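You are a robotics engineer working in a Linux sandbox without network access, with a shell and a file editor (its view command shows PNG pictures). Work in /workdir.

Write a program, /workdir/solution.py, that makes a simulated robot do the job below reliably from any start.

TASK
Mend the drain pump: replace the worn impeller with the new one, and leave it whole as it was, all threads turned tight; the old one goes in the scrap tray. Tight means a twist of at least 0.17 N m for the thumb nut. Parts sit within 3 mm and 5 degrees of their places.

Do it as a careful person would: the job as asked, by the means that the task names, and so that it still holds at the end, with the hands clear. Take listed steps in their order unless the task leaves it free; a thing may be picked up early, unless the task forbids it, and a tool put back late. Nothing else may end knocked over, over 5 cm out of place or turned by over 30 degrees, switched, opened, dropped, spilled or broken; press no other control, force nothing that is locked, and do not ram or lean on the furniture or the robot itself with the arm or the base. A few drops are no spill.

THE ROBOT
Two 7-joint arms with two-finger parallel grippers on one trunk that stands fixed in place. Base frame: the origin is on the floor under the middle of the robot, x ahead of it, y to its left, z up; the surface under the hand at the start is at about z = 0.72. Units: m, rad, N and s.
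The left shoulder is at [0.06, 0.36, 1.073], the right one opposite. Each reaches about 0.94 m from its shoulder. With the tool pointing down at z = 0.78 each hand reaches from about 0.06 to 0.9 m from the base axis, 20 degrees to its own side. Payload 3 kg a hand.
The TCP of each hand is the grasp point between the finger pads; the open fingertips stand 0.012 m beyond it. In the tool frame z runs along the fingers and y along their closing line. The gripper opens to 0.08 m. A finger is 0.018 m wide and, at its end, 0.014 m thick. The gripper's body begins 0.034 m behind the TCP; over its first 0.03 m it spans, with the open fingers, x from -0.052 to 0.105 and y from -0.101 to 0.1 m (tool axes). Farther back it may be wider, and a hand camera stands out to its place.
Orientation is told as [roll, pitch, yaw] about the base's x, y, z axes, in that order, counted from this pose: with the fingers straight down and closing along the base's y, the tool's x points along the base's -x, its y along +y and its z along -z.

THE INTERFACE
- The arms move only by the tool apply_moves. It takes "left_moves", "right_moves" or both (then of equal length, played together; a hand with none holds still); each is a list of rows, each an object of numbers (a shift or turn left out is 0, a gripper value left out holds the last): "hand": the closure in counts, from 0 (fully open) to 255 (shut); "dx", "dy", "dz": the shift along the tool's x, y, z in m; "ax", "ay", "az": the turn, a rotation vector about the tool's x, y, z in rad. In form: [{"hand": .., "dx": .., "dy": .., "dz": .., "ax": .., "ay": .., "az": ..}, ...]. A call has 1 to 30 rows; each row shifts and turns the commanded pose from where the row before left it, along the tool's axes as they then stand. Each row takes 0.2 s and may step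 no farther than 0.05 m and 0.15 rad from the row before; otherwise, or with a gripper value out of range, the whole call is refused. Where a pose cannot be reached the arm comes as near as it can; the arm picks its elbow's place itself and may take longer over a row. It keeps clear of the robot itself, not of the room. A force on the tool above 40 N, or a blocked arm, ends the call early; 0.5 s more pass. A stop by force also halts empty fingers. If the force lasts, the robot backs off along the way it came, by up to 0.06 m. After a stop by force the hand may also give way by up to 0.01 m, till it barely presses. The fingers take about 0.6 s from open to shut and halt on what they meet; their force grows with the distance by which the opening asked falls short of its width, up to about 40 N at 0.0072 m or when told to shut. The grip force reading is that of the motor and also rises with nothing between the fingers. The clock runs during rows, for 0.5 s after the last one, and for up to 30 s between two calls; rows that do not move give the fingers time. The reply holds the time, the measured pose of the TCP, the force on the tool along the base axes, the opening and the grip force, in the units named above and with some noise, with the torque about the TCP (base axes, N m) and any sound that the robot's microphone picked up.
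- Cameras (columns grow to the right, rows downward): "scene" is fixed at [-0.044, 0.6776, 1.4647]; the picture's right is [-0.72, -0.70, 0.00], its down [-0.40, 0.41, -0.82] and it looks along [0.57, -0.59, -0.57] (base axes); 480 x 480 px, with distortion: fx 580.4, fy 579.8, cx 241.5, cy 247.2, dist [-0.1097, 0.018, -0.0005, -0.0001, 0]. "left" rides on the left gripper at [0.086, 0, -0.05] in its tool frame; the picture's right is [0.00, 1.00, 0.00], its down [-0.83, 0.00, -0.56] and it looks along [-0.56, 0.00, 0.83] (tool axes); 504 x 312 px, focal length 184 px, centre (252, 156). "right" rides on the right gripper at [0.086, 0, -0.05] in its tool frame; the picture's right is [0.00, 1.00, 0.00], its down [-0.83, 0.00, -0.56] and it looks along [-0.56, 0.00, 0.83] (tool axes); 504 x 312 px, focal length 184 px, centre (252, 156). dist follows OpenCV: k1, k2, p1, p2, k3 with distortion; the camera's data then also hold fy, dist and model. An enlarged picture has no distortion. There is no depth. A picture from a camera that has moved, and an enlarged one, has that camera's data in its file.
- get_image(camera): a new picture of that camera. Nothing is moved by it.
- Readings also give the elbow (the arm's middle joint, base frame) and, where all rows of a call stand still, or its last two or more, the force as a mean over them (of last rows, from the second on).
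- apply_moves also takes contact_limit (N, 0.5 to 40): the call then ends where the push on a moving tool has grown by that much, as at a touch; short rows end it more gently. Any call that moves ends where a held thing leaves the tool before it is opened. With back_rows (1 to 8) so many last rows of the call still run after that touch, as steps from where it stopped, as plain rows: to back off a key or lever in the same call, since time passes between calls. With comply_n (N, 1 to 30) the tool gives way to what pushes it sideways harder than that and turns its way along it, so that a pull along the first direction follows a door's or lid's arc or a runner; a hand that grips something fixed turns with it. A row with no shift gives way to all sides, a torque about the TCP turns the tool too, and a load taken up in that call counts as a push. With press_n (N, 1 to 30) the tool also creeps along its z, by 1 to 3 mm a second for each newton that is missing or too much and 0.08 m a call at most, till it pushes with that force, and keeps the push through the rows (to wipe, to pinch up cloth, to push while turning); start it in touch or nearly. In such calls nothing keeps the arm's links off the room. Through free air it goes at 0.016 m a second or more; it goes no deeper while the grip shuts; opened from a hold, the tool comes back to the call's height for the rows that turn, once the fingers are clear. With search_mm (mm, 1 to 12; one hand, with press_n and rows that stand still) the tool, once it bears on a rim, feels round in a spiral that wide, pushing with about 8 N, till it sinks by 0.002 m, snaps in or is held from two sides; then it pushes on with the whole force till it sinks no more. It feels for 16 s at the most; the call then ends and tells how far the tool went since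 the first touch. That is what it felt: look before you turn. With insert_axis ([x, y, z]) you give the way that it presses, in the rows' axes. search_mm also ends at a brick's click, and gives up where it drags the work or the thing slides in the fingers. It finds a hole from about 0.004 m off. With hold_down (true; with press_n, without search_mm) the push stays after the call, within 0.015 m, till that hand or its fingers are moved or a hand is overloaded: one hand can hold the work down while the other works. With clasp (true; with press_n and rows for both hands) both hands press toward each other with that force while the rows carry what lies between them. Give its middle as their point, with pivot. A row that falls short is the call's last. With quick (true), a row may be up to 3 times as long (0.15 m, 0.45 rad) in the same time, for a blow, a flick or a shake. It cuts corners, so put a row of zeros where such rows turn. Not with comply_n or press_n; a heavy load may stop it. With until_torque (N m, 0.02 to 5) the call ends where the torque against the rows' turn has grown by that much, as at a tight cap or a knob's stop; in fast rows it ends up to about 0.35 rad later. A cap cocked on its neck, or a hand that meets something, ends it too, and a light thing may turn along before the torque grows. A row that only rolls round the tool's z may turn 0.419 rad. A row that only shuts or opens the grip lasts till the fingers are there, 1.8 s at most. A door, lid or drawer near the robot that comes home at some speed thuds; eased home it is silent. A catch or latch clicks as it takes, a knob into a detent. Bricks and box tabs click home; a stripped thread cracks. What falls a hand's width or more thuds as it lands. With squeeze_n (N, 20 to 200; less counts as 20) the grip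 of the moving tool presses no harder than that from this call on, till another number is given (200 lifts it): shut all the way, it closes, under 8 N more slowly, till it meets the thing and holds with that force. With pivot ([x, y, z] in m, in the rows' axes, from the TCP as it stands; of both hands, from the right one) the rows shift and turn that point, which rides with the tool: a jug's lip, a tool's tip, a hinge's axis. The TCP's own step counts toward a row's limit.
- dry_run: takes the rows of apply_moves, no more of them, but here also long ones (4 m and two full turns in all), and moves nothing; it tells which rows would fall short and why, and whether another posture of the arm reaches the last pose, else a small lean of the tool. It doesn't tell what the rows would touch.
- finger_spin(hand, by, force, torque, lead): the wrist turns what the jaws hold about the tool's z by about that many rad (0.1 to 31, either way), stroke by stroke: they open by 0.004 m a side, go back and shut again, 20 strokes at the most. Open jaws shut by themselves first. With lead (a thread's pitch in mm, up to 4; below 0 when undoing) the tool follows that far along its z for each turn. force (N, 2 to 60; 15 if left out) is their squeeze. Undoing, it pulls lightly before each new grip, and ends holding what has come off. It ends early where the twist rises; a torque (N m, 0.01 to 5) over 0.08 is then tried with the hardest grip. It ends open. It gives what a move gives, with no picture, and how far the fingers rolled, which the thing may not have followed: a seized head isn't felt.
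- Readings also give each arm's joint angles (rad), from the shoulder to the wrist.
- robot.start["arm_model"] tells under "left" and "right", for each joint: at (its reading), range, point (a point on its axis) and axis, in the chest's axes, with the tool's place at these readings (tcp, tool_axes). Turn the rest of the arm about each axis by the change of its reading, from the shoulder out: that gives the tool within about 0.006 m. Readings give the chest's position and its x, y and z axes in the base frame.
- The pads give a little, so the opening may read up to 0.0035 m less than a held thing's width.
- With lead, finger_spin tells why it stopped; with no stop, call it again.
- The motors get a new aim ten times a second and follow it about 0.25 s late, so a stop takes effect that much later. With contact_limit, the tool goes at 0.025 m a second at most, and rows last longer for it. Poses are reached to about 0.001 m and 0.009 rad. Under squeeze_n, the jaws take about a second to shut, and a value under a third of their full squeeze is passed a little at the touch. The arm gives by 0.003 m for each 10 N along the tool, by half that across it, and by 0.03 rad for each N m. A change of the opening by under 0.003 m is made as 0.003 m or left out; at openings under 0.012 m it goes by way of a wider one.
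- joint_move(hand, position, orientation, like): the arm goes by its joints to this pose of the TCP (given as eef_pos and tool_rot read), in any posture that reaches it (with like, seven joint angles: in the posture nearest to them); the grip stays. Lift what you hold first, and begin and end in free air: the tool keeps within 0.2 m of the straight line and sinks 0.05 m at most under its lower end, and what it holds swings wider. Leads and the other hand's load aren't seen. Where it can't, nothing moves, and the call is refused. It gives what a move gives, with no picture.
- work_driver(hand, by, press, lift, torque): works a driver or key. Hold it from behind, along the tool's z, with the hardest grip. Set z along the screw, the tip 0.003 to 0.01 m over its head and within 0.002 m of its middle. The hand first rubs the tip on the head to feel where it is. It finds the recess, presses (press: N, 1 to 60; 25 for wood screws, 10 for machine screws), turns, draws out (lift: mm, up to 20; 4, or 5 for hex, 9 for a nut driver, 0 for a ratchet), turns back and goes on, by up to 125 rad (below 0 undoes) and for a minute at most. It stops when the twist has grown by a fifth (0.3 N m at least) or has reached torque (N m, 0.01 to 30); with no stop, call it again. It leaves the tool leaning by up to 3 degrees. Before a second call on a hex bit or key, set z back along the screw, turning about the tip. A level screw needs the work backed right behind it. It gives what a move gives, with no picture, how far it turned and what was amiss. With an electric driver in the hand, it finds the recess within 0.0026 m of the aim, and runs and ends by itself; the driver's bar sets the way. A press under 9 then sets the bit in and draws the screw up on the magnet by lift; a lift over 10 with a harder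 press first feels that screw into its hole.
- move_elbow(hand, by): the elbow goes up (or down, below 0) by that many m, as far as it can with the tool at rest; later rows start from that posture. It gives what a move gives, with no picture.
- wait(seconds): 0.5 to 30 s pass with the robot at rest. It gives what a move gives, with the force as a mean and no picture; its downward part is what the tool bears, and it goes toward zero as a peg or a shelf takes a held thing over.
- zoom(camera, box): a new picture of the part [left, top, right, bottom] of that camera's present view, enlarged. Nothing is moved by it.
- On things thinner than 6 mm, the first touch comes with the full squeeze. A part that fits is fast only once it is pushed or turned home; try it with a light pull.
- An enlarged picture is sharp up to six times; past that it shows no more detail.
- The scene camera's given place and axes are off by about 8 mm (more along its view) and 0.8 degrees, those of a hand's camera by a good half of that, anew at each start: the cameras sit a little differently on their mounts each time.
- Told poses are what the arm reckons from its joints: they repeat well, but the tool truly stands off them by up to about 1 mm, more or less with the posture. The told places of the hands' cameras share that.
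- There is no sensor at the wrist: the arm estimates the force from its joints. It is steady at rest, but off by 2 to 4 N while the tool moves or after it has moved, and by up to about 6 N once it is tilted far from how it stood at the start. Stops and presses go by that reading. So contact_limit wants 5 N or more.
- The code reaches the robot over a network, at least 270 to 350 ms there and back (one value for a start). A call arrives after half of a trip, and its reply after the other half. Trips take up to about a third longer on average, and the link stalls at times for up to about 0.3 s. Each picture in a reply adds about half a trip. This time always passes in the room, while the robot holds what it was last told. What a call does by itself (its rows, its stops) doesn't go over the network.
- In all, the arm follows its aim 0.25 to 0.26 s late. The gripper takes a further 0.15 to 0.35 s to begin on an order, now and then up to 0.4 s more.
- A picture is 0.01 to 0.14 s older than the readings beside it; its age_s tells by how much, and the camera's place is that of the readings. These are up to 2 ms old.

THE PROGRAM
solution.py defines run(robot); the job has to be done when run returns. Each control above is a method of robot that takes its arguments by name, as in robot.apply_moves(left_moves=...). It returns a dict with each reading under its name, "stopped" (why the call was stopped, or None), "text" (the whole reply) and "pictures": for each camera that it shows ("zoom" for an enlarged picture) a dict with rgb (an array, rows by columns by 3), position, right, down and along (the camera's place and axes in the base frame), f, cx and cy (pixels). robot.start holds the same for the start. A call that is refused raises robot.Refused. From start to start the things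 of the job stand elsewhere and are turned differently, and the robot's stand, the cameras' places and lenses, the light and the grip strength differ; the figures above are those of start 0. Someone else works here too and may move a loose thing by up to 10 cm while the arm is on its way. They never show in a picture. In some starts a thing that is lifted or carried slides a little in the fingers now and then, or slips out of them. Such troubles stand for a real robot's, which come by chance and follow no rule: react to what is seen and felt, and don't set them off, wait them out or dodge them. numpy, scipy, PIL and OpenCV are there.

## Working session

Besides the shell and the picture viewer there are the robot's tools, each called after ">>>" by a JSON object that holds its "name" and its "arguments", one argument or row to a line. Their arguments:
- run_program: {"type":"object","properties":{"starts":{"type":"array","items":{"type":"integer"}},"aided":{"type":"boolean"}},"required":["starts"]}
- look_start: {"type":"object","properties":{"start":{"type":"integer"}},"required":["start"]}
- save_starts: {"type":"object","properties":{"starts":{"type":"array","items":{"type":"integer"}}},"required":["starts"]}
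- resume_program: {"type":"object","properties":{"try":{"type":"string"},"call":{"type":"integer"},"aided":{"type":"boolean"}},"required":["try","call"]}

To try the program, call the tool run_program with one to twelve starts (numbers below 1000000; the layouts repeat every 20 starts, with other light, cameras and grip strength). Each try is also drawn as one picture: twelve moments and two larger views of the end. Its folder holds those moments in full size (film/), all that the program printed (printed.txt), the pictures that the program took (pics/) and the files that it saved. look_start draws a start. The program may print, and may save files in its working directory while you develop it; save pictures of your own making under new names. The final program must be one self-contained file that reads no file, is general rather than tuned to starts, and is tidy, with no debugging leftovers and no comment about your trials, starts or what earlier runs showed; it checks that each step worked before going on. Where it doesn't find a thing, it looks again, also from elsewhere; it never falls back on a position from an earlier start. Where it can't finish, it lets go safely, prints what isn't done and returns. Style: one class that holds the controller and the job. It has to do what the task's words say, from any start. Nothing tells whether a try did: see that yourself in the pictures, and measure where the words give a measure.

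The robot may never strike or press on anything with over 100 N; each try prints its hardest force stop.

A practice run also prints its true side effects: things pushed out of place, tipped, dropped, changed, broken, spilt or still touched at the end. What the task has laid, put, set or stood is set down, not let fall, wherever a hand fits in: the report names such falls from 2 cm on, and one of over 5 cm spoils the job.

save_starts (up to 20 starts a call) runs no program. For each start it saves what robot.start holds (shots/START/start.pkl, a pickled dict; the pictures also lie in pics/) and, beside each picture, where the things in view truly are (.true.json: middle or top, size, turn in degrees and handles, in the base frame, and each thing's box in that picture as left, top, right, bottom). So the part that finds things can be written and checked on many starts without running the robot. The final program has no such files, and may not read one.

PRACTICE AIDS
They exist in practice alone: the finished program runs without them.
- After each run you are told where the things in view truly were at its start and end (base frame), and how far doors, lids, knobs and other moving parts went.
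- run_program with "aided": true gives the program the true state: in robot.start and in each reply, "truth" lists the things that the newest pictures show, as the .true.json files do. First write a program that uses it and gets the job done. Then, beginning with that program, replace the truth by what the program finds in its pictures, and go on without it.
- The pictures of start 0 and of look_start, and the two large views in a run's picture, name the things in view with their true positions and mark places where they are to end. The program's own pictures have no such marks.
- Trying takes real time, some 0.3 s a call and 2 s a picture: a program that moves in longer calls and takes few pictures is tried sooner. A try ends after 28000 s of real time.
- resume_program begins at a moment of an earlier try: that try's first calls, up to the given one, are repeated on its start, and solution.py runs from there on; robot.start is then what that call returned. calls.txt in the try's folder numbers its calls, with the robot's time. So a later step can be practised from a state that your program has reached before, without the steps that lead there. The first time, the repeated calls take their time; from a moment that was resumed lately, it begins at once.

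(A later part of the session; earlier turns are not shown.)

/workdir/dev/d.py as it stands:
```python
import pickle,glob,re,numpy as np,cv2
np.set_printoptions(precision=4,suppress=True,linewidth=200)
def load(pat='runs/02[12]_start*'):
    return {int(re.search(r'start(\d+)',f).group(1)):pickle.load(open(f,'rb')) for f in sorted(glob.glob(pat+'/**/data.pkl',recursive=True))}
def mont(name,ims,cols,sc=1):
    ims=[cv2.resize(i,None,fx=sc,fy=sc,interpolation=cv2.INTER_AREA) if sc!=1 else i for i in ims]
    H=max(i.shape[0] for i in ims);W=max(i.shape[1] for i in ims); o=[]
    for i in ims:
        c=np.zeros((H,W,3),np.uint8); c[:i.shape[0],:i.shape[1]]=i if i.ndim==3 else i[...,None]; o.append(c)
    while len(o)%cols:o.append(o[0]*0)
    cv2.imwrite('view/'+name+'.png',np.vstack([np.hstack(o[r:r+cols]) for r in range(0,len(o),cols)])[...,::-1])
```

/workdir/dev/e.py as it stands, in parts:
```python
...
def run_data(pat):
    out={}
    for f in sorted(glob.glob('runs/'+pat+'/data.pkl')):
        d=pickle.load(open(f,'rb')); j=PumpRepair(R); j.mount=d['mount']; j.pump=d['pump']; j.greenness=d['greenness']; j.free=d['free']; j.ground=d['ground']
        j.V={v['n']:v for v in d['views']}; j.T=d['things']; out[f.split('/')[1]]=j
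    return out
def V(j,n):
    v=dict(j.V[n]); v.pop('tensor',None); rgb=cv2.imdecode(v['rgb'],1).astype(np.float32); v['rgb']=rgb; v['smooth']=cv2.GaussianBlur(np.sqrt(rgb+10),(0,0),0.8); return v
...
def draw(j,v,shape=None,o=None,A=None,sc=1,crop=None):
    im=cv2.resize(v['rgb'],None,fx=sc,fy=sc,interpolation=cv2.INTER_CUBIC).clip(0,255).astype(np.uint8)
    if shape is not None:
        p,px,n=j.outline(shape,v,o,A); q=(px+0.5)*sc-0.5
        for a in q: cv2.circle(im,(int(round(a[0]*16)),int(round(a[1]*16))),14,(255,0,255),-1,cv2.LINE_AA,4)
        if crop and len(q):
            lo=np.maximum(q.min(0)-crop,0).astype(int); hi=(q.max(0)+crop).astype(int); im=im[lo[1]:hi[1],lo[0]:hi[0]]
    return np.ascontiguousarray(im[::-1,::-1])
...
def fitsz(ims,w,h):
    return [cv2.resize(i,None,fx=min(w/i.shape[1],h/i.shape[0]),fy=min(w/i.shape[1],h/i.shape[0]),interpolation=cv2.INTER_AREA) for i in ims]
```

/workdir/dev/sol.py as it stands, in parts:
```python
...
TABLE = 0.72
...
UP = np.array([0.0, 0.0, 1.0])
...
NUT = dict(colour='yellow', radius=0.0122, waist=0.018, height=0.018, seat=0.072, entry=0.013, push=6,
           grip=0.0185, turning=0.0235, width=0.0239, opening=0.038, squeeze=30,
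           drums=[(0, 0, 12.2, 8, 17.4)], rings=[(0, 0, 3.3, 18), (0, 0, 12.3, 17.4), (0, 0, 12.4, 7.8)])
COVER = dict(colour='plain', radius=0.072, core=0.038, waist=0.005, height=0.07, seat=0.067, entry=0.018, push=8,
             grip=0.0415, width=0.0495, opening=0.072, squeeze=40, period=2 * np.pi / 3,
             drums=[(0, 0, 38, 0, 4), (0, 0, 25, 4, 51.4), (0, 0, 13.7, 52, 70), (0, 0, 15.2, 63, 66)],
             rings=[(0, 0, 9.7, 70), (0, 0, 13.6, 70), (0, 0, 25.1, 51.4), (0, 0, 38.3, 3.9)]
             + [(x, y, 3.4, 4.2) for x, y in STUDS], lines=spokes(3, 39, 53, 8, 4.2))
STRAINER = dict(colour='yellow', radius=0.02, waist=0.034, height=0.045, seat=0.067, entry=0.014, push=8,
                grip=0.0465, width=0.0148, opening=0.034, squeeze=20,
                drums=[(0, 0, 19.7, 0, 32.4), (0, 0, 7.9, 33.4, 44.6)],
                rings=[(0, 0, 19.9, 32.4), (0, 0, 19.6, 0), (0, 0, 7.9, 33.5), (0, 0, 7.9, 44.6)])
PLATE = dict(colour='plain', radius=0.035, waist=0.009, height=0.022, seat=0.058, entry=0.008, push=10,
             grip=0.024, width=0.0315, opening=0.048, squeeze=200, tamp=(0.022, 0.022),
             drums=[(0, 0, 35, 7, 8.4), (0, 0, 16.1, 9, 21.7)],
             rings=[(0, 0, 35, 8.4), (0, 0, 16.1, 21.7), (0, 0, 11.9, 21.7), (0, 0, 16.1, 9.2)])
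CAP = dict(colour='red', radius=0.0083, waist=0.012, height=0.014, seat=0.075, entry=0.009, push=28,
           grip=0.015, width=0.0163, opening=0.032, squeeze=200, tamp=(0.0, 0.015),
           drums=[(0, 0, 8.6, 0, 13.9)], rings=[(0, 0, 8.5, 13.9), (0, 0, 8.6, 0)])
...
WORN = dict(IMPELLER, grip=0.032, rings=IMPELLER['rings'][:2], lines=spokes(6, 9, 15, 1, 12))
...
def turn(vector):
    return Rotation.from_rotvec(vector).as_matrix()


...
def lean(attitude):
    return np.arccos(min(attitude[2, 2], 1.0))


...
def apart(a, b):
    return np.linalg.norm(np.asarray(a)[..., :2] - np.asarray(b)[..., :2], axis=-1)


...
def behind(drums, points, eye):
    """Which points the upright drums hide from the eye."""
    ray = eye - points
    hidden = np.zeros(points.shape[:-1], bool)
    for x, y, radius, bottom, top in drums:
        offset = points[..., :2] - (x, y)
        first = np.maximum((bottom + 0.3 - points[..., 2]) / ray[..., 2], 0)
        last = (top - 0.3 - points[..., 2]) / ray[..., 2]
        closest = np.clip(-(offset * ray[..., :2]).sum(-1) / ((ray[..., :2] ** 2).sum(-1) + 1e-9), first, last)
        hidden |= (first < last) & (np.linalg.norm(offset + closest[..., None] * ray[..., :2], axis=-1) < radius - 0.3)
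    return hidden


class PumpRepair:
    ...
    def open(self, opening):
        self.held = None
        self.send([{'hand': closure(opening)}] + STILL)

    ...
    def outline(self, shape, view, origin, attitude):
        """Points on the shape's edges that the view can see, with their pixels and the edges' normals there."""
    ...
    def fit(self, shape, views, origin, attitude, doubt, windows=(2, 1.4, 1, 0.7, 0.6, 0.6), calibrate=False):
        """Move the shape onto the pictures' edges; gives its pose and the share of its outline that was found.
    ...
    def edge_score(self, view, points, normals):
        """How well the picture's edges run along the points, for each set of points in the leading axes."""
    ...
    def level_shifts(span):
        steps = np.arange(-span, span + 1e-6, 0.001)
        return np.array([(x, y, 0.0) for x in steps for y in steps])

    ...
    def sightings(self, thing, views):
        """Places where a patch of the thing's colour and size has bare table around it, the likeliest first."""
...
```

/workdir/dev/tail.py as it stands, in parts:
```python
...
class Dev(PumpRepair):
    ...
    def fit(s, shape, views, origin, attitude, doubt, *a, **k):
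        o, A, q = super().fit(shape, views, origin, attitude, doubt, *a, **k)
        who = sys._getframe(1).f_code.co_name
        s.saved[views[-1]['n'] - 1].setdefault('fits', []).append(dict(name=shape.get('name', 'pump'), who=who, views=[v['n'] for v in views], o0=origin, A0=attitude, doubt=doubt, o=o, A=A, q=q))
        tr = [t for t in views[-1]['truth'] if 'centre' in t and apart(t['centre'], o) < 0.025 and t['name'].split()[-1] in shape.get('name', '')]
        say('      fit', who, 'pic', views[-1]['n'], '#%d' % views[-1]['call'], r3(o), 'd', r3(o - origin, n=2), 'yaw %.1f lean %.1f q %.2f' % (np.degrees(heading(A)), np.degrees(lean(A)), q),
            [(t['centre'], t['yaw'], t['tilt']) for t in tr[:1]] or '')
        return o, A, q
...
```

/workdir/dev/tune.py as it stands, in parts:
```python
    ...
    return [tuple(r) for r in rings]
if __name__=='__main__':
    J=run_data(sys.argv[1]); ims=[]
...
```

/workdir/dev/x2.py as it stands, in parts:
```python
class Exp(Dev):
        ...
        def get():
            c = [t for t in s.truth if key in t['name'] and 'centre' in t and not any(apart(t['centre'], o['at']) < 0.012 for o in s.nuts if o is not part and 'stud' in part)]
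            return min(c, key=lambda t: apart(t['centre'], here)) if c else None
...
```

```bash
cd /workdir; for s in 15 16 19 112; do echo start $s; grep "  D\|STATE\|heard: thud" runs/030_start$s/log.txt | cut -c1-260; done; for s in 19 112; do grep -B3 -A2 -m1 "travel raised\|stopped in row.*changed.*0\.9[0-9]*\] \[" runs/030_start$s/log.txt | cut -c1-260; done; grep -n "stopped" runs/030_start112/log.txt | cut -c1-260 | head -3;  grep -n "stopped" runs/030_start19/log.txt | cut -c1-260 | head -3; tail -3 runs/030_start19/log.txt | cut -c1-200
```

```text
start 15
  D thumb nut 1 pitch 38 ('from drop 58', {'centre': [0.399, 0.013, 0.733], 'size': [0.025, 0.025, 0.018], 'yaw': 70.0, 'tilt': 90, 'foot_top_z': [0.715, 0.75]})
  D thumb nut 2 pitch 33 ('from drop 3', {'centre': [0.41, -0.113, 0.731], 'size': [0.025, 0.025, 0.018], 'yaw': 61.0, 'tilt': 49, 'foot_top_z': [0.713, 0.749]})
  D thumb nut 3 pitch 42 ('from drop 40', {'centre': [0.449, 0.078, 0.729], 'size': [0.025, 0.025, 0.018], 'yaw': -114.0, 'tilt': 180, 'foot_top_z': [0.72, 0.738]})
  D cover pitch 44 ('from drop 9', {'centre': [0.511, 0.207, 0.755], 'size': [0.122, 0.109, 0.07], 'yaw': -79.0, 'tilt': 0, 'foot_top_z': [0.72, 0.79]})
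  D strainer pitch 46 ('from drop 2', {'centre': [0.459, -0.182, 0.74], 'size': [0.04, 0.04, 0.045], 'yaw': -90.0, 'tilt': 90, 'foot_top_z': [0.719, 0.761]})
  D wear plate pitch 36 ('from drop 50', {'centre': [0.626, 0.226, 0.731], 'size': [0.07, 0.07, 0.022], 'yaw': -90.0, 'tilt': 0, 'foot_top_z': [0.72, 0.742]})
  D shaft cap pitch 33 ('from drop 4', {'centre': [0.397, 0.13, 0.727], 'size': [0.017, 0.017, 0.015], 'yaw': -90.0, 'tilt': 0, 'foot_top_z': [0.72, 0.735]})
  D worn impeller pitch 46 ('from drop 55', {'centre': [0.538, 0.334, 0.735], 'size': [0.046, 0.046, 0.03], 'yaw': -92.0, 'tilt': 0, 'foot_top_z': [0.72, 0.75]})
STATE 501
start 16
  D thumb nut 1 pitch 39 None
  D thumb nut 2 pitch 49 None
  D thumb nut 3 pitch 39 None
  D cover pitch 36 None
  D strainer pitch 47 None
  D wear plate pitch 49 None
  D shaft cap pitch 42 None
  D worn impeller pitch 33 None
STATE 366
start 19
  D thumb nut 1 pitch 40 ('from drop 43', {'centre': [0.62, 0.36, 0.729], 'size': [0.025, 0.025, 0.018], 'yaw': -64.0, 'tilt': 180, 'foot_top_z': [0.72, 0.738]})
  D thumb nut 2 pitch 32 ('from drop 3', {'centre': [0.35, 0.067, 0.731], 'size': [0.025, 0.025, 0.018], 'yaw': 132.0, 'tilt': 49, 'foot_top_z': [0.713, 0.749]})
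  D thumb nut 3 pitch 43 ('from drop 38', {'centre': [0.652, -0.015, 0.729], 'size': [0.025, 0.025, 0.018], 'yaw': 163.0, 'tilt': 180, 'foot_top_z': [0.72, 0.738]})
      ! #281 apply_moves heard: thud [0.4888, 0.18, 0.9686] [-2.4, 2.1, 0.7] 0.072
start 112
      ! #90 apply_moves heard: thud [0.5901, 0.0746, 0.9547] [-0.1, 0.9, -2.0] 0.0376
    feel_down left [0.753, 6] -> False tcp [448.2, 550.1, 753.5] yaw -0.1 F [-2.2, 1.2, 1.7] w 0.072 g 0.1 
    set_down left ['cover', [0.448, 0.55, 0.72], 0.0] -> False tcp [448.2, 550.1, 753.5] yaw -0.1 F [-2.2, 1.2, 1.7] w 0.072 g 0.1 
    parking_place left ['cover', {'left'}] -> (array([ 0.58, -0.11,  0.72]), np.float64(0.0)) tcp [448.2, 550.1, 753.5] yaw -0.1 F [-2.2, 1.2, 1.7] w 0.072 g 0.1 
    travel raised RuntimeError('the left hand cannot reach [ 0.58  -0.11   0.885]') #312
end 930.9 pics 55 cpu 7
22:      ! #87 apply_moves stopped in row 8 (left hand): the force on the tool changed by as much as was asked; the commanded pose now lies on the row's line [0.4129, -0.0022, 0.7901] [-1.0, 0.0, -4.4] 0.0238
44:      ! #130 apply_moves stopped in row 20 (left hand): the force on the tool changed by as much as was asked; the commanded pose now lies on the row's lin [0.4126, -0.002, 0.7327] [0.3, 0.1, -3.4] 0.0376
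75:      ! #279 apply_moves stopped in row 7 (left hand): the force on the tool changed by as much as was asked; the commanded pose now lies on the row's line [0.4842, 0.3822, 0.7996] [-3.4, 2.3, 2.0] 0.05
100:      ! #296 apply_moves stopped in row 22 (left hand): the force on the tool changed by as much as was asked; the commanded pose now lies on the row's lin [0.4964, 0.3578, 0.7843] [-1.9, 0.3, 1.2] 0.072
    parking_place left ['cover', {'left'}] -> (array([ 0.58, -0.11,  0.72]), np.float64(0.0)) tcp [448.2, 550.1, 753.5] yaw -0.1 F [-2.2, 1.2, 1.7] w 0.072 g 0.1 
    travel raised RuntimeError('the left hand cannot reach [ 0.58  -0.11   0.885]') #312
end 930.9 pics 55 cpu 7
```

```bash
cd /workdir/dev; cat > t6.py <<'EOF'
from e import *
J=run_data('030_*'); ims=[]
for k in ('030_start15','030_start19'):
    j=J[k]
    for n,v in j.V.items():
        if 'drop' in v:
            d=v['drop']; print(k,d['name'],d['pics'])
            for m in d['pics'][2:]:
                im=draw(j,V(j,m)); ims.append(im)
mont('drops',fitsz(ims,250,170),6)
EOF
python3 t6.py; cd ..; grep -c . runs/030_start16/log.txt; sed -n 8,22p runs/030_start16/log.txt | cut -c1-200; tail -12 runs/030_start19/log.txt | cut -c1-200
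```

```text
030_start15 thumb nut 1 [23, 24, 25, 26, 27]
030_start15 thumb nut 2 [32, 33, 34, 35, 36]
030_start15 thumb nut 3 [41, 42, 43, 44, 45]
030_start15 cover [49, 50, 51, 52, 53]
030_start15 strainer [60, 61, 62, 63, 64]
030_start15 wear plate [68, 69, 70, 71, 72]
030_start15 shaft cap [76, 77, 78, 79, 80]
030_start15 worn impeller [84, 85, 86, 87, 88]
030_start19 thumb nut 1 [23, 24, 25, 26, 27]
030_start19 thumb nut 2 [32, 33, 34, 35, 36]
030_start19 thumb nut 3 [41, 42, 43, 44, 45]
115
    travel left [[0.5001, 0.0798, 0.792], -3.1481, 0.9505, 0.038] -> None tcp [499.8, 79.7, 949.1] yaw -180.4 F [0.1, -0.4, -2.2] w 0.0376 g 0.0 
      fit measure pic 19 #38 [500.1, 79.9, 791.9] d [-0.03, 0.1, -0.14] yaw -0.4 lean 0.0 q 0.91 [([0.5, 0.08, 0.801], -90.0, 0)]
      fit measure pic 20 #40 [500.2, 80.0, 792.0] d [0.09, 0.13, 0.03] yaw -0.4 lean 0.0 q 0.89 [([0.5, 0.08, 0.801], -90.0, 0)]
    feel_down left [0.8155, 10, 0.003] -> False tcp [500.3, 79.7, 815.5] yaw -180.4 F [1.0, -1.4, -0.4] w 0.0376 g 0.1 
      fit note_hold pic 21 #43 [500.3, 80.2, 792.1] d [0.1, -0.0, 0.05] yaw -0.4 lean 0.0 q 0.87 [([0.5, 0.08, 0.801], -90.0, 0)]
      fit look_at_hold pic 21 #43 [500.4, 80.2, 792.4] d [0.17, 0.02, 0.36] yaw -0.4 lean 1.0 q 0.94 [([0.5, 0.08, 0.801], -90.0, 0)]
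    note_hold left ['thumb nut 1', 0.0003] -> None tcp [500.4, 80.2, 815.5] yaw -180.4 F [1.5, 1.1, -1.6] w 0.0242 g 27.7 off [-0.1, 0.0, 23.42]
      fit note_hold pic 22 #83 [500.4, 80.2, 800.9] d [0.15, -0.0, -0.16] yaw -0.4 lean 0.0 q 0.87 [([0.5, 0.08, 0.81], 109.0, 1)]
      fit look_at_hold pic 22 #83 [500.6, 80.4, 801.2] d [0.17, 0.16, 0.26] yaw -0.4 lean 0.8 q 0.93 [([0.5, 0.08, 0.81], 109.0, 1)]
    note_hold left ['thumb nut 1', 0.002] -> None tcp [500.2, 80.1, 818.6] yaw -144.7 F [0.8, -1.2, -2.5] w 0.0238 g 27.9 off [0.07, 0.09, 17.66]
    pull_up left [0.014] -> True tcp [499.9, 79.8, 833.1] yaw -144.7 F [-0.8, 0.3, -3.3] w 0.0238 g 27.1 
    unscrew left ['thumb nut 1', -3.1481] -> None tcp [499.9, 79.8, 833.1] yaw -144.7 F [-0.8, 0.3, -3.3] w 0.0238 g 27.1 
    parking_place left ['thumb nut 1', {'left'}] -> (array([0.568, 0.202, 0.72 ]), np.float64(0.0)) tcp [499.9, 79.8, 833.1] yaw -144.7 F [-0.8, 0.3, -3.3] w 0.0238 g 27.1 
    travel left [[0.568, 0.202, 0.72], 0.0] -> None tcp [568.3, 201.7, 834.7] yaw -0.2 F [0.8, -0.3, -1.0] w 0.0238 g 27.6 
  D thumb nut 1 pitch 39 None
    travel left [[0.568, 0.478, 0.72], 0.0] -> None tcp [568.0, 477.6, 842.8] yaw -0.1 F [-2.4, 1.5, 0.1] w 0.072 g 0.1 
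    feel_down left [0.775, 8, 0.005] -> False tcp [568.3, 478.0, 775.7] yaw -0.1 F [-2.1, 1.7, 0.8] w 0.072 g 0.0 
    feel_down left [0.753, 6] -> False tcp [568.1, 477.8, 752.7] yaw -0.1 F [-1.9, 0.5, 0.5] w 0.072 g 0.1 
    set_down left ['cover', [0.568, 0.478, 0.72], 0.0] -> False tcp [568.1, 477.8, 752.7] yaw -0.1 F [-1.9, 0.5, 0.5] w 0.072 g 0.1 
    parking_place left ['cover', {'left'}] -> (array([0.448, 0.55 , 0.72 ]), np.float64(0.0)) tcp [568.1, 477.8, 752.7] yaw -0.1 F [-1.9, 0.5, 0.5] w 0.072 g 0.1 
    travel left [[0.448, 0.55, 0.72], 0.0] -> None tcp [448.4, 550.5, 842.8] yaw -0.1 F [-2.7, 0.9, 1.2] w 0.072 g 0.0 
    feel_down left [0.775, 8, 0.005] -> False tcp [447.9, 550.0, 774.7] yaw -0.1 F [-1.8, 0.7, 1.3] w 0.072 g 0.1 
    feel_down left [0.753, 6] -> False tcp [448.2, 550.1, 753.5] yaw -0.1 F [-2.2, 1.2, 1.7] w 0.072 g 0.1 
    set_down left ['cover', [0.448, 0.55, 0.72], 0.0] -> False tcp [448.2, 550.1, 753.5] yaw -0.1 F [-2.2, 1.2, 1.7] w 0.072 g 0.1 
    parking_place left ['cover', {'left'}] -> (array([ 0.58, -0.11,  0.72]), np.float64(0.0)) tcp [448.2, 550.1, 753.5] yaw -0.1 F [-2.2, 1.2, 1.7] w 0.072 g 0.1 
    travel raised RuntimeError('the left hand cannot reach [ 0.58  -0.11   0.885]') #312
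end 930.9 pics 55 cpu 7
```

View /workdir/view/drops.png

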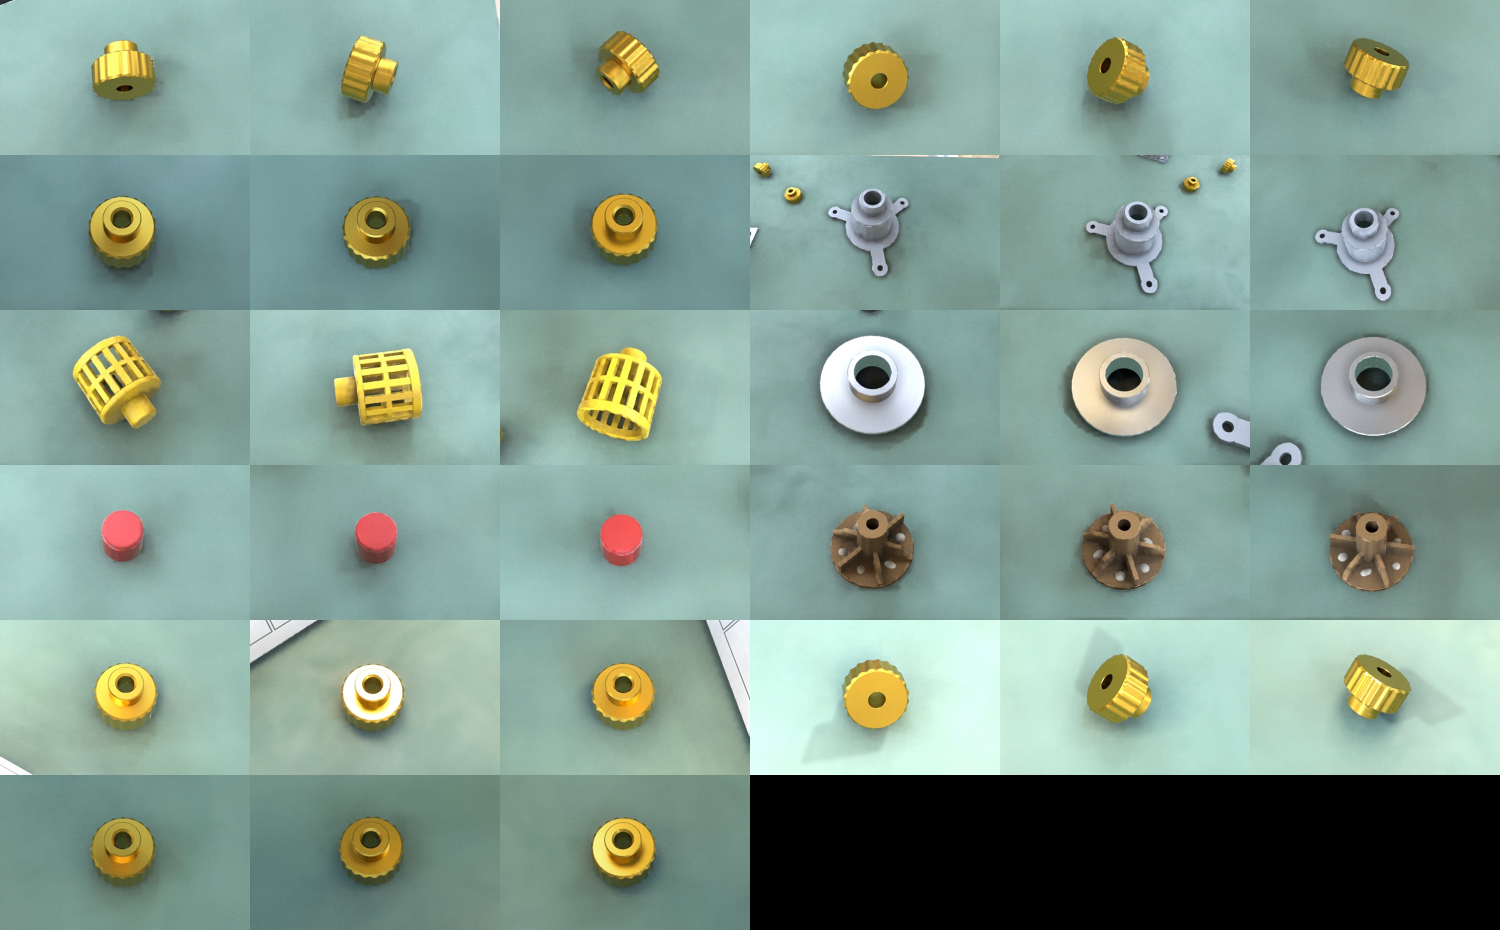

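View /workdir/runs/030_start16/film.png

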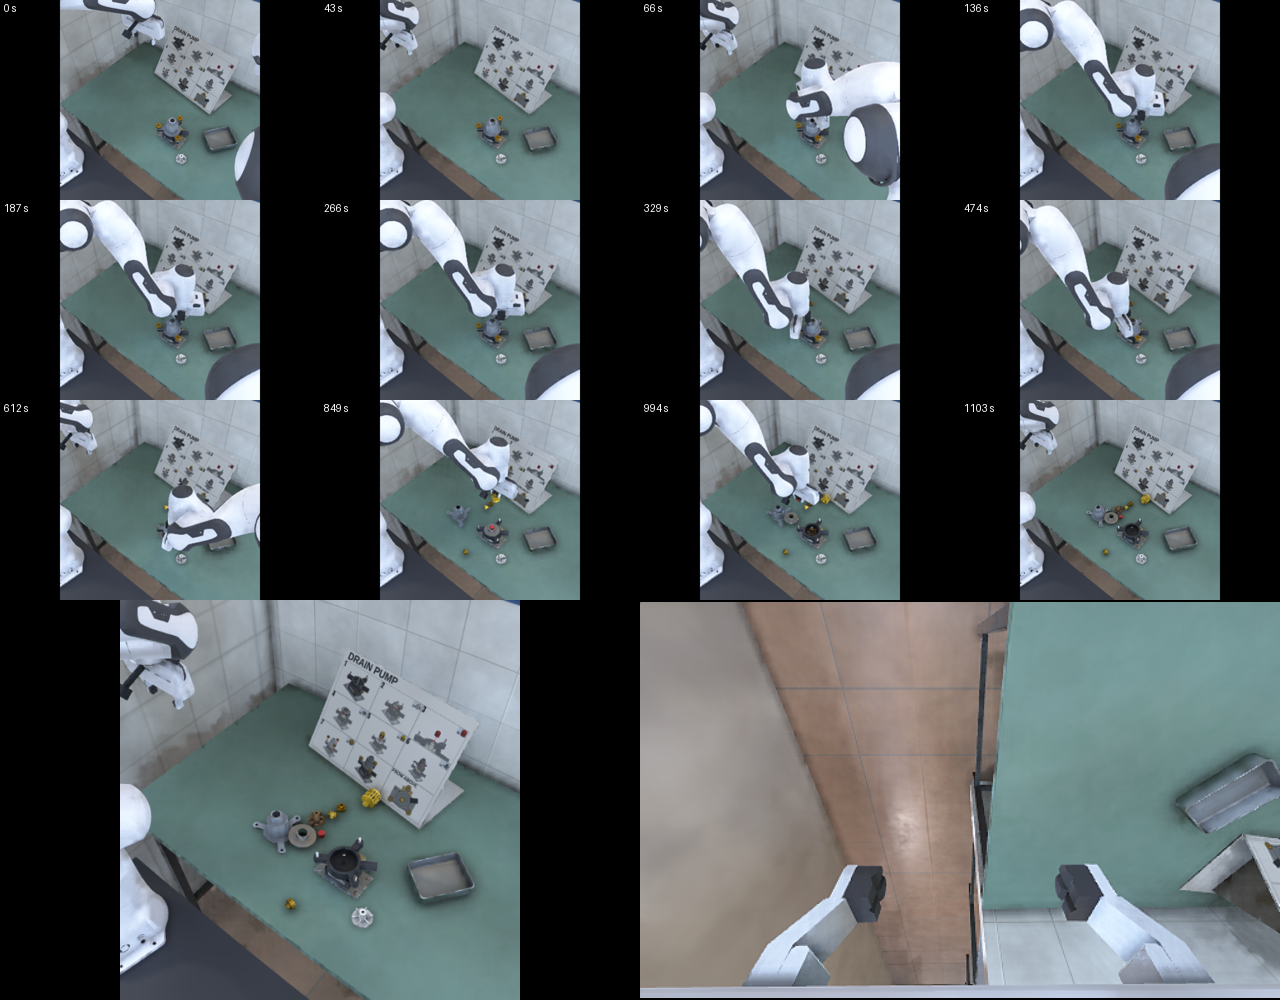

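```bash
cd /workdir; tail -12 runs/030_start19/calls.txt; sed -n 22,40p runs/030_start16/log.txt | cut -c1-200; grep -n "travel right" runs/030_start19/log.txt | tail -3 | cut -c1-200
```

```text
301 894.6 s apply_moves
302 897.6 s apply_moves
303 901.2 s apply_moves
304 905.3 s apply_moves
305 910.9 s apply_moves
306 914.5 s apply_moves
307 921.3 s apply_moves
308 926.9 s apply_moves
309 927.9 s apply_moves
310 928.9 s apply_moves
311 929.9 s apply_moves
312 930.9 s apply_moves
  D thumb nut 1 pitch 39 None
    travel left [[0.4104, 0.1324, 0.792], -1.0537, 0.9505, 0.038] -> None tcp [410.4, 132.8, 949.3] yaw -60.4 F [1.0, -1.5, -2.8] w 0.037 g 0.1 
      fit measure pic 25 #98 [410.0, 132.1, 792.0] d [-0.44, -0.29, 0.02] yaw -0.4 lean 0.0 q 0.94 
      fit measure pic 26 #105 [409.9, 132.0, 791.6] d [-0.07, -0.08, -0.35] yaw -0.4 lean 0.0 q 0.80 
    feel_down left [0.8151, 10, 0.003] -> False tcp [410.2, 131.9, 815.6] yaw -60.5 F [1.4, 0.2, -2.0] w 0.037 g 0.0 
      fit note_hold pic 27 #108 [410.0, 132.1, 791.8] d [-0.02, 0.09, 0.11] yaw -0.4 lean 0.0 q 0.93 
      fit look_at_hold pic 27 #108 [409.8, 132.5, 792.3] d [-0.11, 0.37, 0.52] yaw -0.4 lean 0.9 q 0.96 
    note_hold left ['thumb nut 2', 0.0003] -> None tcp [410.1, 131.8, 815.6] yaw -60.4 F [1.1, 0.2, -1.4] w 0.0242 g 27.4 off [0.22, 0.03, 23.84]
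      fit note_hold pic 28 #143 [410.0, 132.5, 800.3] d [-0.11, 0.02, -0.19] yaw -0.4 lean 0.0 q 0.84 
      fit look_at_hold pic 28 #143 [409.9, 132.5, 800.6] d [-0.08, 0.03, 0.27] yaw -0.4 lean 1.1 q 0.90 
    note_hold left ['thumb nut 2', 0.002] -> None tcp [409.9, 132.5, 818.0] yaw -24.7 F [1.2, 0.0, -2.7] w 0.024 g 27.0 off [-0.05, -0.02, 17.69]
    pull_up left [0.014] -> True tcp [410.1, 132.9, 832.3] yaw -24.7 F [0.0, -1.7, -2.5] w 0.024 g 27.2 
    unscrew left ['thumb nut 2', -1.0537] -> None tcp [410.1, 132.9, 832.3] yaw -24.7 F [0.0, -1.7, -2.5] w 0.024 g 27.2 
    parking_place left ['thumb nut 2', {'left'}] -> (array([0.568, 0.202, 0.72 ]), np.float64(0.0)) tcp [410.1, 132.9, 832.3] yaw -24.7 F [0.0, -1.7, -2.5] w 0.024 g 27.2 
    travel left [[0.568, 0.202, 0.72], 0.0] -> None tcp [567.8, 202.2, 865.5] yaw -0.0 F [1.7, -1.2, -1.3] w 0.024 g 27.5 
  D thumb nut 2 pitch 49 None
    travel left [[0.42, 0.58], 0.0, 1.02] -> None tcp [419.1, 579.7, 1018.8] yaw 0.2 F [-0.1, -1.8, -1.7] w 0.08 g 0.0 
    travel right [[0.4099, 0.0284, 0.792], 1.0401, 0.9505, 0.038] -> None tcp [410.4, 28.5, 950.6] yaw 59.5 F [0.4, 0.6, -1.3] w 0.0384 g 0.1 
      fit measure pic 31 #161 [410.6, 27.9, 792.1] d [0.75, -0.45, 0.07] yaw -0.4 lean 0.0 q 0.92 
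60:    travel right [[0.652, -0.015, 0.729], 1.3131, 0.88] -> None tcp [651.2, -14.7, 880.3] yaw 75.1 F [0.3, 1.4, -1.8] w 0.0799 g 0.0 
61:    travel right [[0.652, -0.015, 0.729], -0.6869, 0.88] -> None tcp [652.2, -15.2, 879.2] yaw -39.4 F [0.5, 0.1, -3.0] w 0.0799 g 0.1 
63:    travel right [[0.42, -0.58], 0.0, 1.02] -> None tcp [420.8, -579.7, 1020.1] yaw 0.0 F [-0.5, 0.7, -2.1] w 0.0799 g 0.1 
```

```bash
cd /workdir; cat > solution.py <<'EOF'
def run(robot):
    print(robot.start['text'][:900])
    print(robot.dry_run(left_moves=[{'dx': -0.01}, {'dy': -0.01}, {'dz': -0.01}])['text'])
    print([j['range'] for j in robot.start['arm_model']['left']['joints']] if 'arm_model' in robot.start and 'joints' in robot.start['arm_model']['left'] else robot.start.get('arm_model'))
EOF
python3 - <<'EOF'
import pickle
d=pickle.load(open('/workdir/shots/0/start.pkl','rb')); print(d['arm_model']['left'])
EOF
```

```text
{'at': [-0.05096, -0.28135, 0.00942, 2.28097, 0.00279, 1.14267, -0.04311], 'range': [[-2.86234, 2.86234], [-1.72788, 1.72788], [-2.86234, 2.86234], [0.10472, 3.03687], [-2.86234, 2.86234], [-0.57596, 3.12414], [-3.64774, 2.07694]], 'point': [[0.06, 0.36, 0.0], [0.06, 0.36, 0.0], [-0.0276, 0.3555, 0.3036], [0.0516, 0.3588, 0.3265], [0.4348, 0.3751, 0.2418], [0.4348, 0.3751, 0.2418], [0.5226, 0.3788, 0.1347]], 'axis': [[0.0, 0.0, -1.0], [-0.0509, 0.9987, 0.0], [0.2773, 0.0141, -0.9607], [-0.0418, 0.9991, 0.0026], [-0.9086, -0.0391, 0.4159], [-0.043, 0.9991, 0.0001], [0.0009, -0.0001, 1.0]], 'slides': [False, False, False, False, False, False, False], 'tcp': [0.5225, 0.3788, 0.0347], 'tool_axes': [[-1.0, 0.0002, 0.0009], [0.0002, 1.0, 0.0001], [-0.0009, 0.0001, -1.0]]}
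```

>>> {"name": "resume_program", "arguments": {
  "try": "030_start19",
  "call": 312
}}

```text
start 19: the program ran to its end; ended at 931 s after 1 calls; force stops 0; side effects: none; picture: runs/031_start19/film.png
truly, at the start (base frame, m): new impeller middle [0.487, 0.067, 0.735], turned -153.0 degrees; yellow strainer middle [0.49, 0.18, 0.809], turned -90.0 degrees; grey pump cover middle [0.505, 0.18, 0.822], turned -90.0 degrees; thumb nut middle [0.55, 0.18, 0.801], turned -90.0 degrees; thumb nut middle [0.46, 0.232, 0.801], turned -90.0 degrees; thumb nut middle [0.46, 0.128, 0.801], turned -90.0 degrees; scrap tray top [0.401, -0.153, 0.724], turned -89.0 degrees; scrap tray middle [0.401, -0.153, 0.735], turned -89.0 degrees; pump leaflet middle [0.753, 0.292, 0.853], turned -97.0 degrees
truly, at the end (base frame, m): new impeller middle [0.487, 0.067, 0.735], turned -153.0 degrees; wear plate middle [0.49, 0.18, 0.789], turned -90.0 degrees; yellow strainer middle [0.49, 0.18, 0.809], turned -90.0 degrees; grey pump cover middle [0.502, 0.373, 0.755], turned -88.0 degrees; thumb nut middle [0.62, 0.36, 0.729], turned -64.0 degrees; thumb nut middle [0.35, 0.067, 0.731], turned 132.0 degrees; thumb nut middle [0.652, -0.015, 0.729], turned 163.0 degrees; scrap tray top [0.401, -0.153, 0.724], turned -89.0 degrees; scrap tray middle [0.401, -0.153, 0.735], turned -89.0 degrees; pump leaflet middle [0.753, 0.292, 0.853], turned -97.0 degrees
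 [-0.08, -0.22, 0.1]
left_width: 0.072
left_gripper_force: 0.0
left_joint angles: [2.861, -1.522, -1.569, 1.627, -1.525, 1.574, 1.347]
left_elbow: [0.3858, 0.3683, 1.0881]
left hand out of reach, approached as far as the arm can: row 1 (row 1: joint 1 at its end (1 is at the shoulder); short by 0.01 m and 0.0 rad)
right_eef_pos: [0.4199, -0.5803, 1.02]
right_tool_rot: [-0.002, 0.004, -0.002]
right_contact_force: [1.1, -0.3, -1.7]
right_wrist_torque: [0.1, 0.09, -0.12]
right_width: 0.0799
right_gripper_force: 0.0
right_joint angles: [-0.379, -0.316, -0.168, 2.546, -0.07, 0.911, -0.494]
right_elbow: [0.035, -0.3651, 1.3989]
left joints allow a turn about the tool's z of: [4.887, -0.698]
chest position: [-0.0001, -0.0001, 1.0729]
chest axes: [[1.0,
left hand would fall short: row 1, 2 (row 1: joint 1 at its end (1 is at the shoulder); short by 0.009 m and 0.0 rad; another posture of the arm reaches the last pose)
{'left': {'at': [0.01257, -0.45728, -0.02426, 2.4494, -0.01152, 1.15, -0.00436], 'range': [[-2.86234, 2.86234], [-1.72788, 1.72788], [-2.86234, 2.86234], [0.10472, 3.03687], [-2.86234, 2.86234], [-0.57596, 3.12414], [-3.64774, 2.07694]], 'point': [[0.06, 0.36, 0.0], [0.06, 0.36, 0.0], [-0.0795, 0.3617, 0.2835], [-0.0055, 0.3628, 0.3199], [0.3787, 0.3655, 0.2381], [0.3787, 0.3655, 0.2381], [0.4666, 0.3659, 0.1311]], 'axis': [[0.0, 0.0, -1.0], [0.0125, 0.9999, 0.0], [0.4415, -0.0055, -0.8973], [-0.0093, 0.9999, -0.0107], [-0.9125, -0.0041, 0.4091], [-0.0046, 1.0, -0.0003], [0.0006, 0.0003, 1.0]], 'slides': [False, False, False, False, False, False, False], 'tcp': [0.4665, 0.3659, 0.0311], 'tool_axes': [[-1.0, -0.0002, 0.0006], [-0.0002, 1.0, -0.0003], [-0.0006, -0.0003, -1.0]]}, 'right': {'at': [0.25168, 0.11484, 0.09407, 1.89595, -0.01169, 1.13115, 0.34959], 'range':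 [[-2.86234, 2.86234], [-1.72788, 1.72788], [-2.86234, 2.86234], [0.10472, 3.03687], [-2.86234, 2.86234], [-0.57596, 3.12414], [-3.64774, 2.07694]], 'point': [[0.06, -0.36, 0.0], [0.06, -0.36, 0.0], [0.0951, -0.351, 0.3139], [0.1722, -0.3231, 0.3045], [0.5319, -0.1928, 0.2157], [0.5319, -0.1928, 0.2157], [0.6145, -0.1625, 0.1088]], 'axis': [[0.0, 0.0, 1.0], [-0.2491, 0.9685, 0.0], [0.111, 0.0286, 0.9934], [-0.3384, 0.9409, 0.0108], [0.85, 0.3106, -0.4255], [-0.3431, 0.9393, 0.0002], [0.0001, 0.0002, -1.0]], 'slides': [False, False, False, False, False, False, False], 'tcp': [0.6145, -0.1625, 0.0088], 'tool_axes': [[-1.0, -0.0006, -0.0001], [-0.0006, 1.0, 0.0002], [0.0001, 0.0002, -1.0]]}}
```

```bash
cd /workdir; cp dev/sol.py dev/sol_v5.py; python3 - <<'EOF'
p='dev/sol.py'; s=open(p).read()
def rep(a,b,n=1):
    global s
    assert s.count(a)==n,(a,s.count(a)); s=s.replace(a,b)
rep('''        first = np.maximum((bottom + 0.3 - points[..., 2]) / ray[..., 2], 0)
        last = (top - 0.3 - points[..., 2]) / ray[..., 2]
''','''        first, last = np.sort([(z - points[..., 2]) / (ray[..., 2] + 1e-9) for z in (bottom + 0.3, top - 0.3)], axis=0)
        first = np.maximum(first, 0)
''')
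open(p,'w').write(s)
EOF
cd dev; cat > t7.py <<'EOF'
from e import *
import time
LY={'thumb':dict(NUT,lies=(0,49,90,180),pinch=0.013,drums=NUT['drums']+[(0,0,6,0,8)],rings=NUT['rings']+[(0,0,6,0),(0,0,3.3,0),(0,0,6,7.8)]),
 'strainer':dict(STRAINER,lies=(0,90,180)),'shaft':dict(CAP,lies=(0,90,180),rings=CAP['rings']+[(0,0,3.2,0)]),
 'wear':dict(PLATE,lies=(0,147,180)),'worn':dict(WORN,lies=(0,119),lines=()),'cover':dict(COVER,lies=(0,),lines=(),rings=COVER['rings'][:4])}
def lying(j,shape,views,place):
    options=[]
    shifts=j.level_shifts(0.012)[::2]
    for tilt in np.radians(shape['lies']):
        rise=max(r*np.sin(tilt)-z*np.cos(tilt) for _,_,r,*ends in shape['drums'] for z in ends)/1000
        best=[]
        for way in np.arange(24 if 0.1<tilt<3 else 1)*np.pi/12:
            A=turn(way*UP)@turn([0,tilt,0]); o=np.r_[place[:2]-A[:2,2]*shape['height']/2,TABLE+rise]; score=0
            for v in views:
                pts,_,nrm=j.outline(shape,v,o,A); some=slice(None,None,len(pts)//100+1)
                if len(pts)>=12: score=score+j.edge_score(v,pts[some]+shifts[:,None],nrm[some])
            best.append((score.max()/len(views),o+shifts[score.argmax()],A))
        sc,o,A=max(best,key=lambda b:b[0])
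        o,A,q=j.fit(shape,views,o,A,(0.003,0.0007,0.02,0.3))
        options.append((np.degrees(tilt),sc,q,o,A))
    return options
if __name__=='__main__':
  J=run_data('030_*'); ims=[]
  for k in ('030_start15','030_start19'):
    j=J[k]
    for n,v in j.V.items():
        if 'drop' in v:
            d=v['drop']; shape=LY[d['name'].split()[0]]; views=[V(j,m) for m in d['pics'][2:]]
            part=dict(shape,at=d['here'],name='x'); 
            pl=j.sightings(part,[V(j,m) for m in d['pics'][:2]])
            c=np.array(d['truth']['centre']); e=[round(1000*apart(p,c)) for p in pl]
            t=time.time(); op=lying(j,shape,views[:2],c+[0.005,-0.006,0])
            print(k,d['name'],'tilt',d['truth']['tilt'],'sight err',e,' | '.join('%d: %.2f %.2f'%o[:3] for o in op),'t %.1f'%(time.time()-t))
            o=max(op,key=lambda o:o[2]); print('     centre err',(1000*(o[3]+o[4][:,2]*shape['height']/2-c)).round(1),'lean %.1f'%np.degrees(lean(o[4])))
            ims+=[draw(j,w,shape,o[3],o[4]) for w in views[:2]]
  mont('drops',fitsz(ims,250,170),6)
EOF
python3 t7.py
```

```text
030_start15 thumb nut 1 tilt 90 sight err [1] 0: 0.40 0.45 | 49: 0.34 0.45 | 90: 0.47 0.73 | 180: 0.24 0.39 t 0.4
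     centre err [-0.2  0.4 -0.6] lean 89.7
030_start15 thumb nut 2 tilt 49 sight err [2, 123, 148] 0: 0.48 0.42 | 49: 0.66 0.65 | 90: 0.26 0.41 | 180: 0.36 0.40 t 0.4
     centre err [-0.2 -0.4 -0.3] lean 49.4
030_start15 thumb nut 3 tilt 180 sight err [1, 81, 192] 0: 0.54 0.44 | 49: 0.46 0.42 | 90: 0.26 0.35 | 180: 0.76 0.67 t 0.4
     centre err [ 0.6 -0.7 -0.2] lean 179.7
030_start15 cover tilt 0 sight err [15, 321, 352] 0: 0.20 0.21 t 0.0
     centre err [-7.3 -4.   0. ] lean 0.7
030_start15 strainer tilt 90 sight err [3] 0: 0.23 0.34 | 90: 0.72 0.67 | 180: 0.23 0.36 t 0.2
     centre err [ 0.  -0.5 -0.1] lean 90.0
030_start15 wear plate tilt 0 sight err [2, 120, 207] 0: 0.62 0.27 | 147: 0.50 0.33 | 180: 0.81 0.63 t 0.2
     centre err [-0.9 -0.2 -4. ] lean 178.0
030_start15 shaft cap tilt 0 sight err [1] 0: 0.86 0.88 | 90: 0.42 0.46 | 180: 0.71 0.80 t 0.2
     centre err [-1.1 -0.2 -0.2] lean 0.6
030_start15 worn impeller tilt 0 sight err [309, 124, 2] 0: 0.68 0.89 | 119: 0.24 0.44 t 0.2
     centre err [-0.6 -0.6 -0.3] lean 0.4
030_start19 thumb nut 1 tilt 180 sight err [2, 285] 0: 0.57 0.37 | 49: 0.43 0.38 | 90: 0.26 0.28 | 180: 0.74 0.64 t 0.4
     centre err [-0.   0.3  0. ] lean 179.1
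030_start19 thumb nut 2 tilt 49 sight err [4, 383] 0: 0.51 0.38 | 49: 0.68 0.88 | 90: 0.28 0.44 | 180: 0.35 0.40 t 0.4
     centre err [-0.2  0.9  0.7] lean 48.3
030_start19 thumb nut 3 tilt 180 sight err [1, 366, 298] 0: 0.53 0.22 | 49: 0.42 0.37 | 90: 0.23 0.36 | 180: 0.73 0.66 t 0.4
     centre err [-0.6  0.2 -0.9] lean 179.5
```

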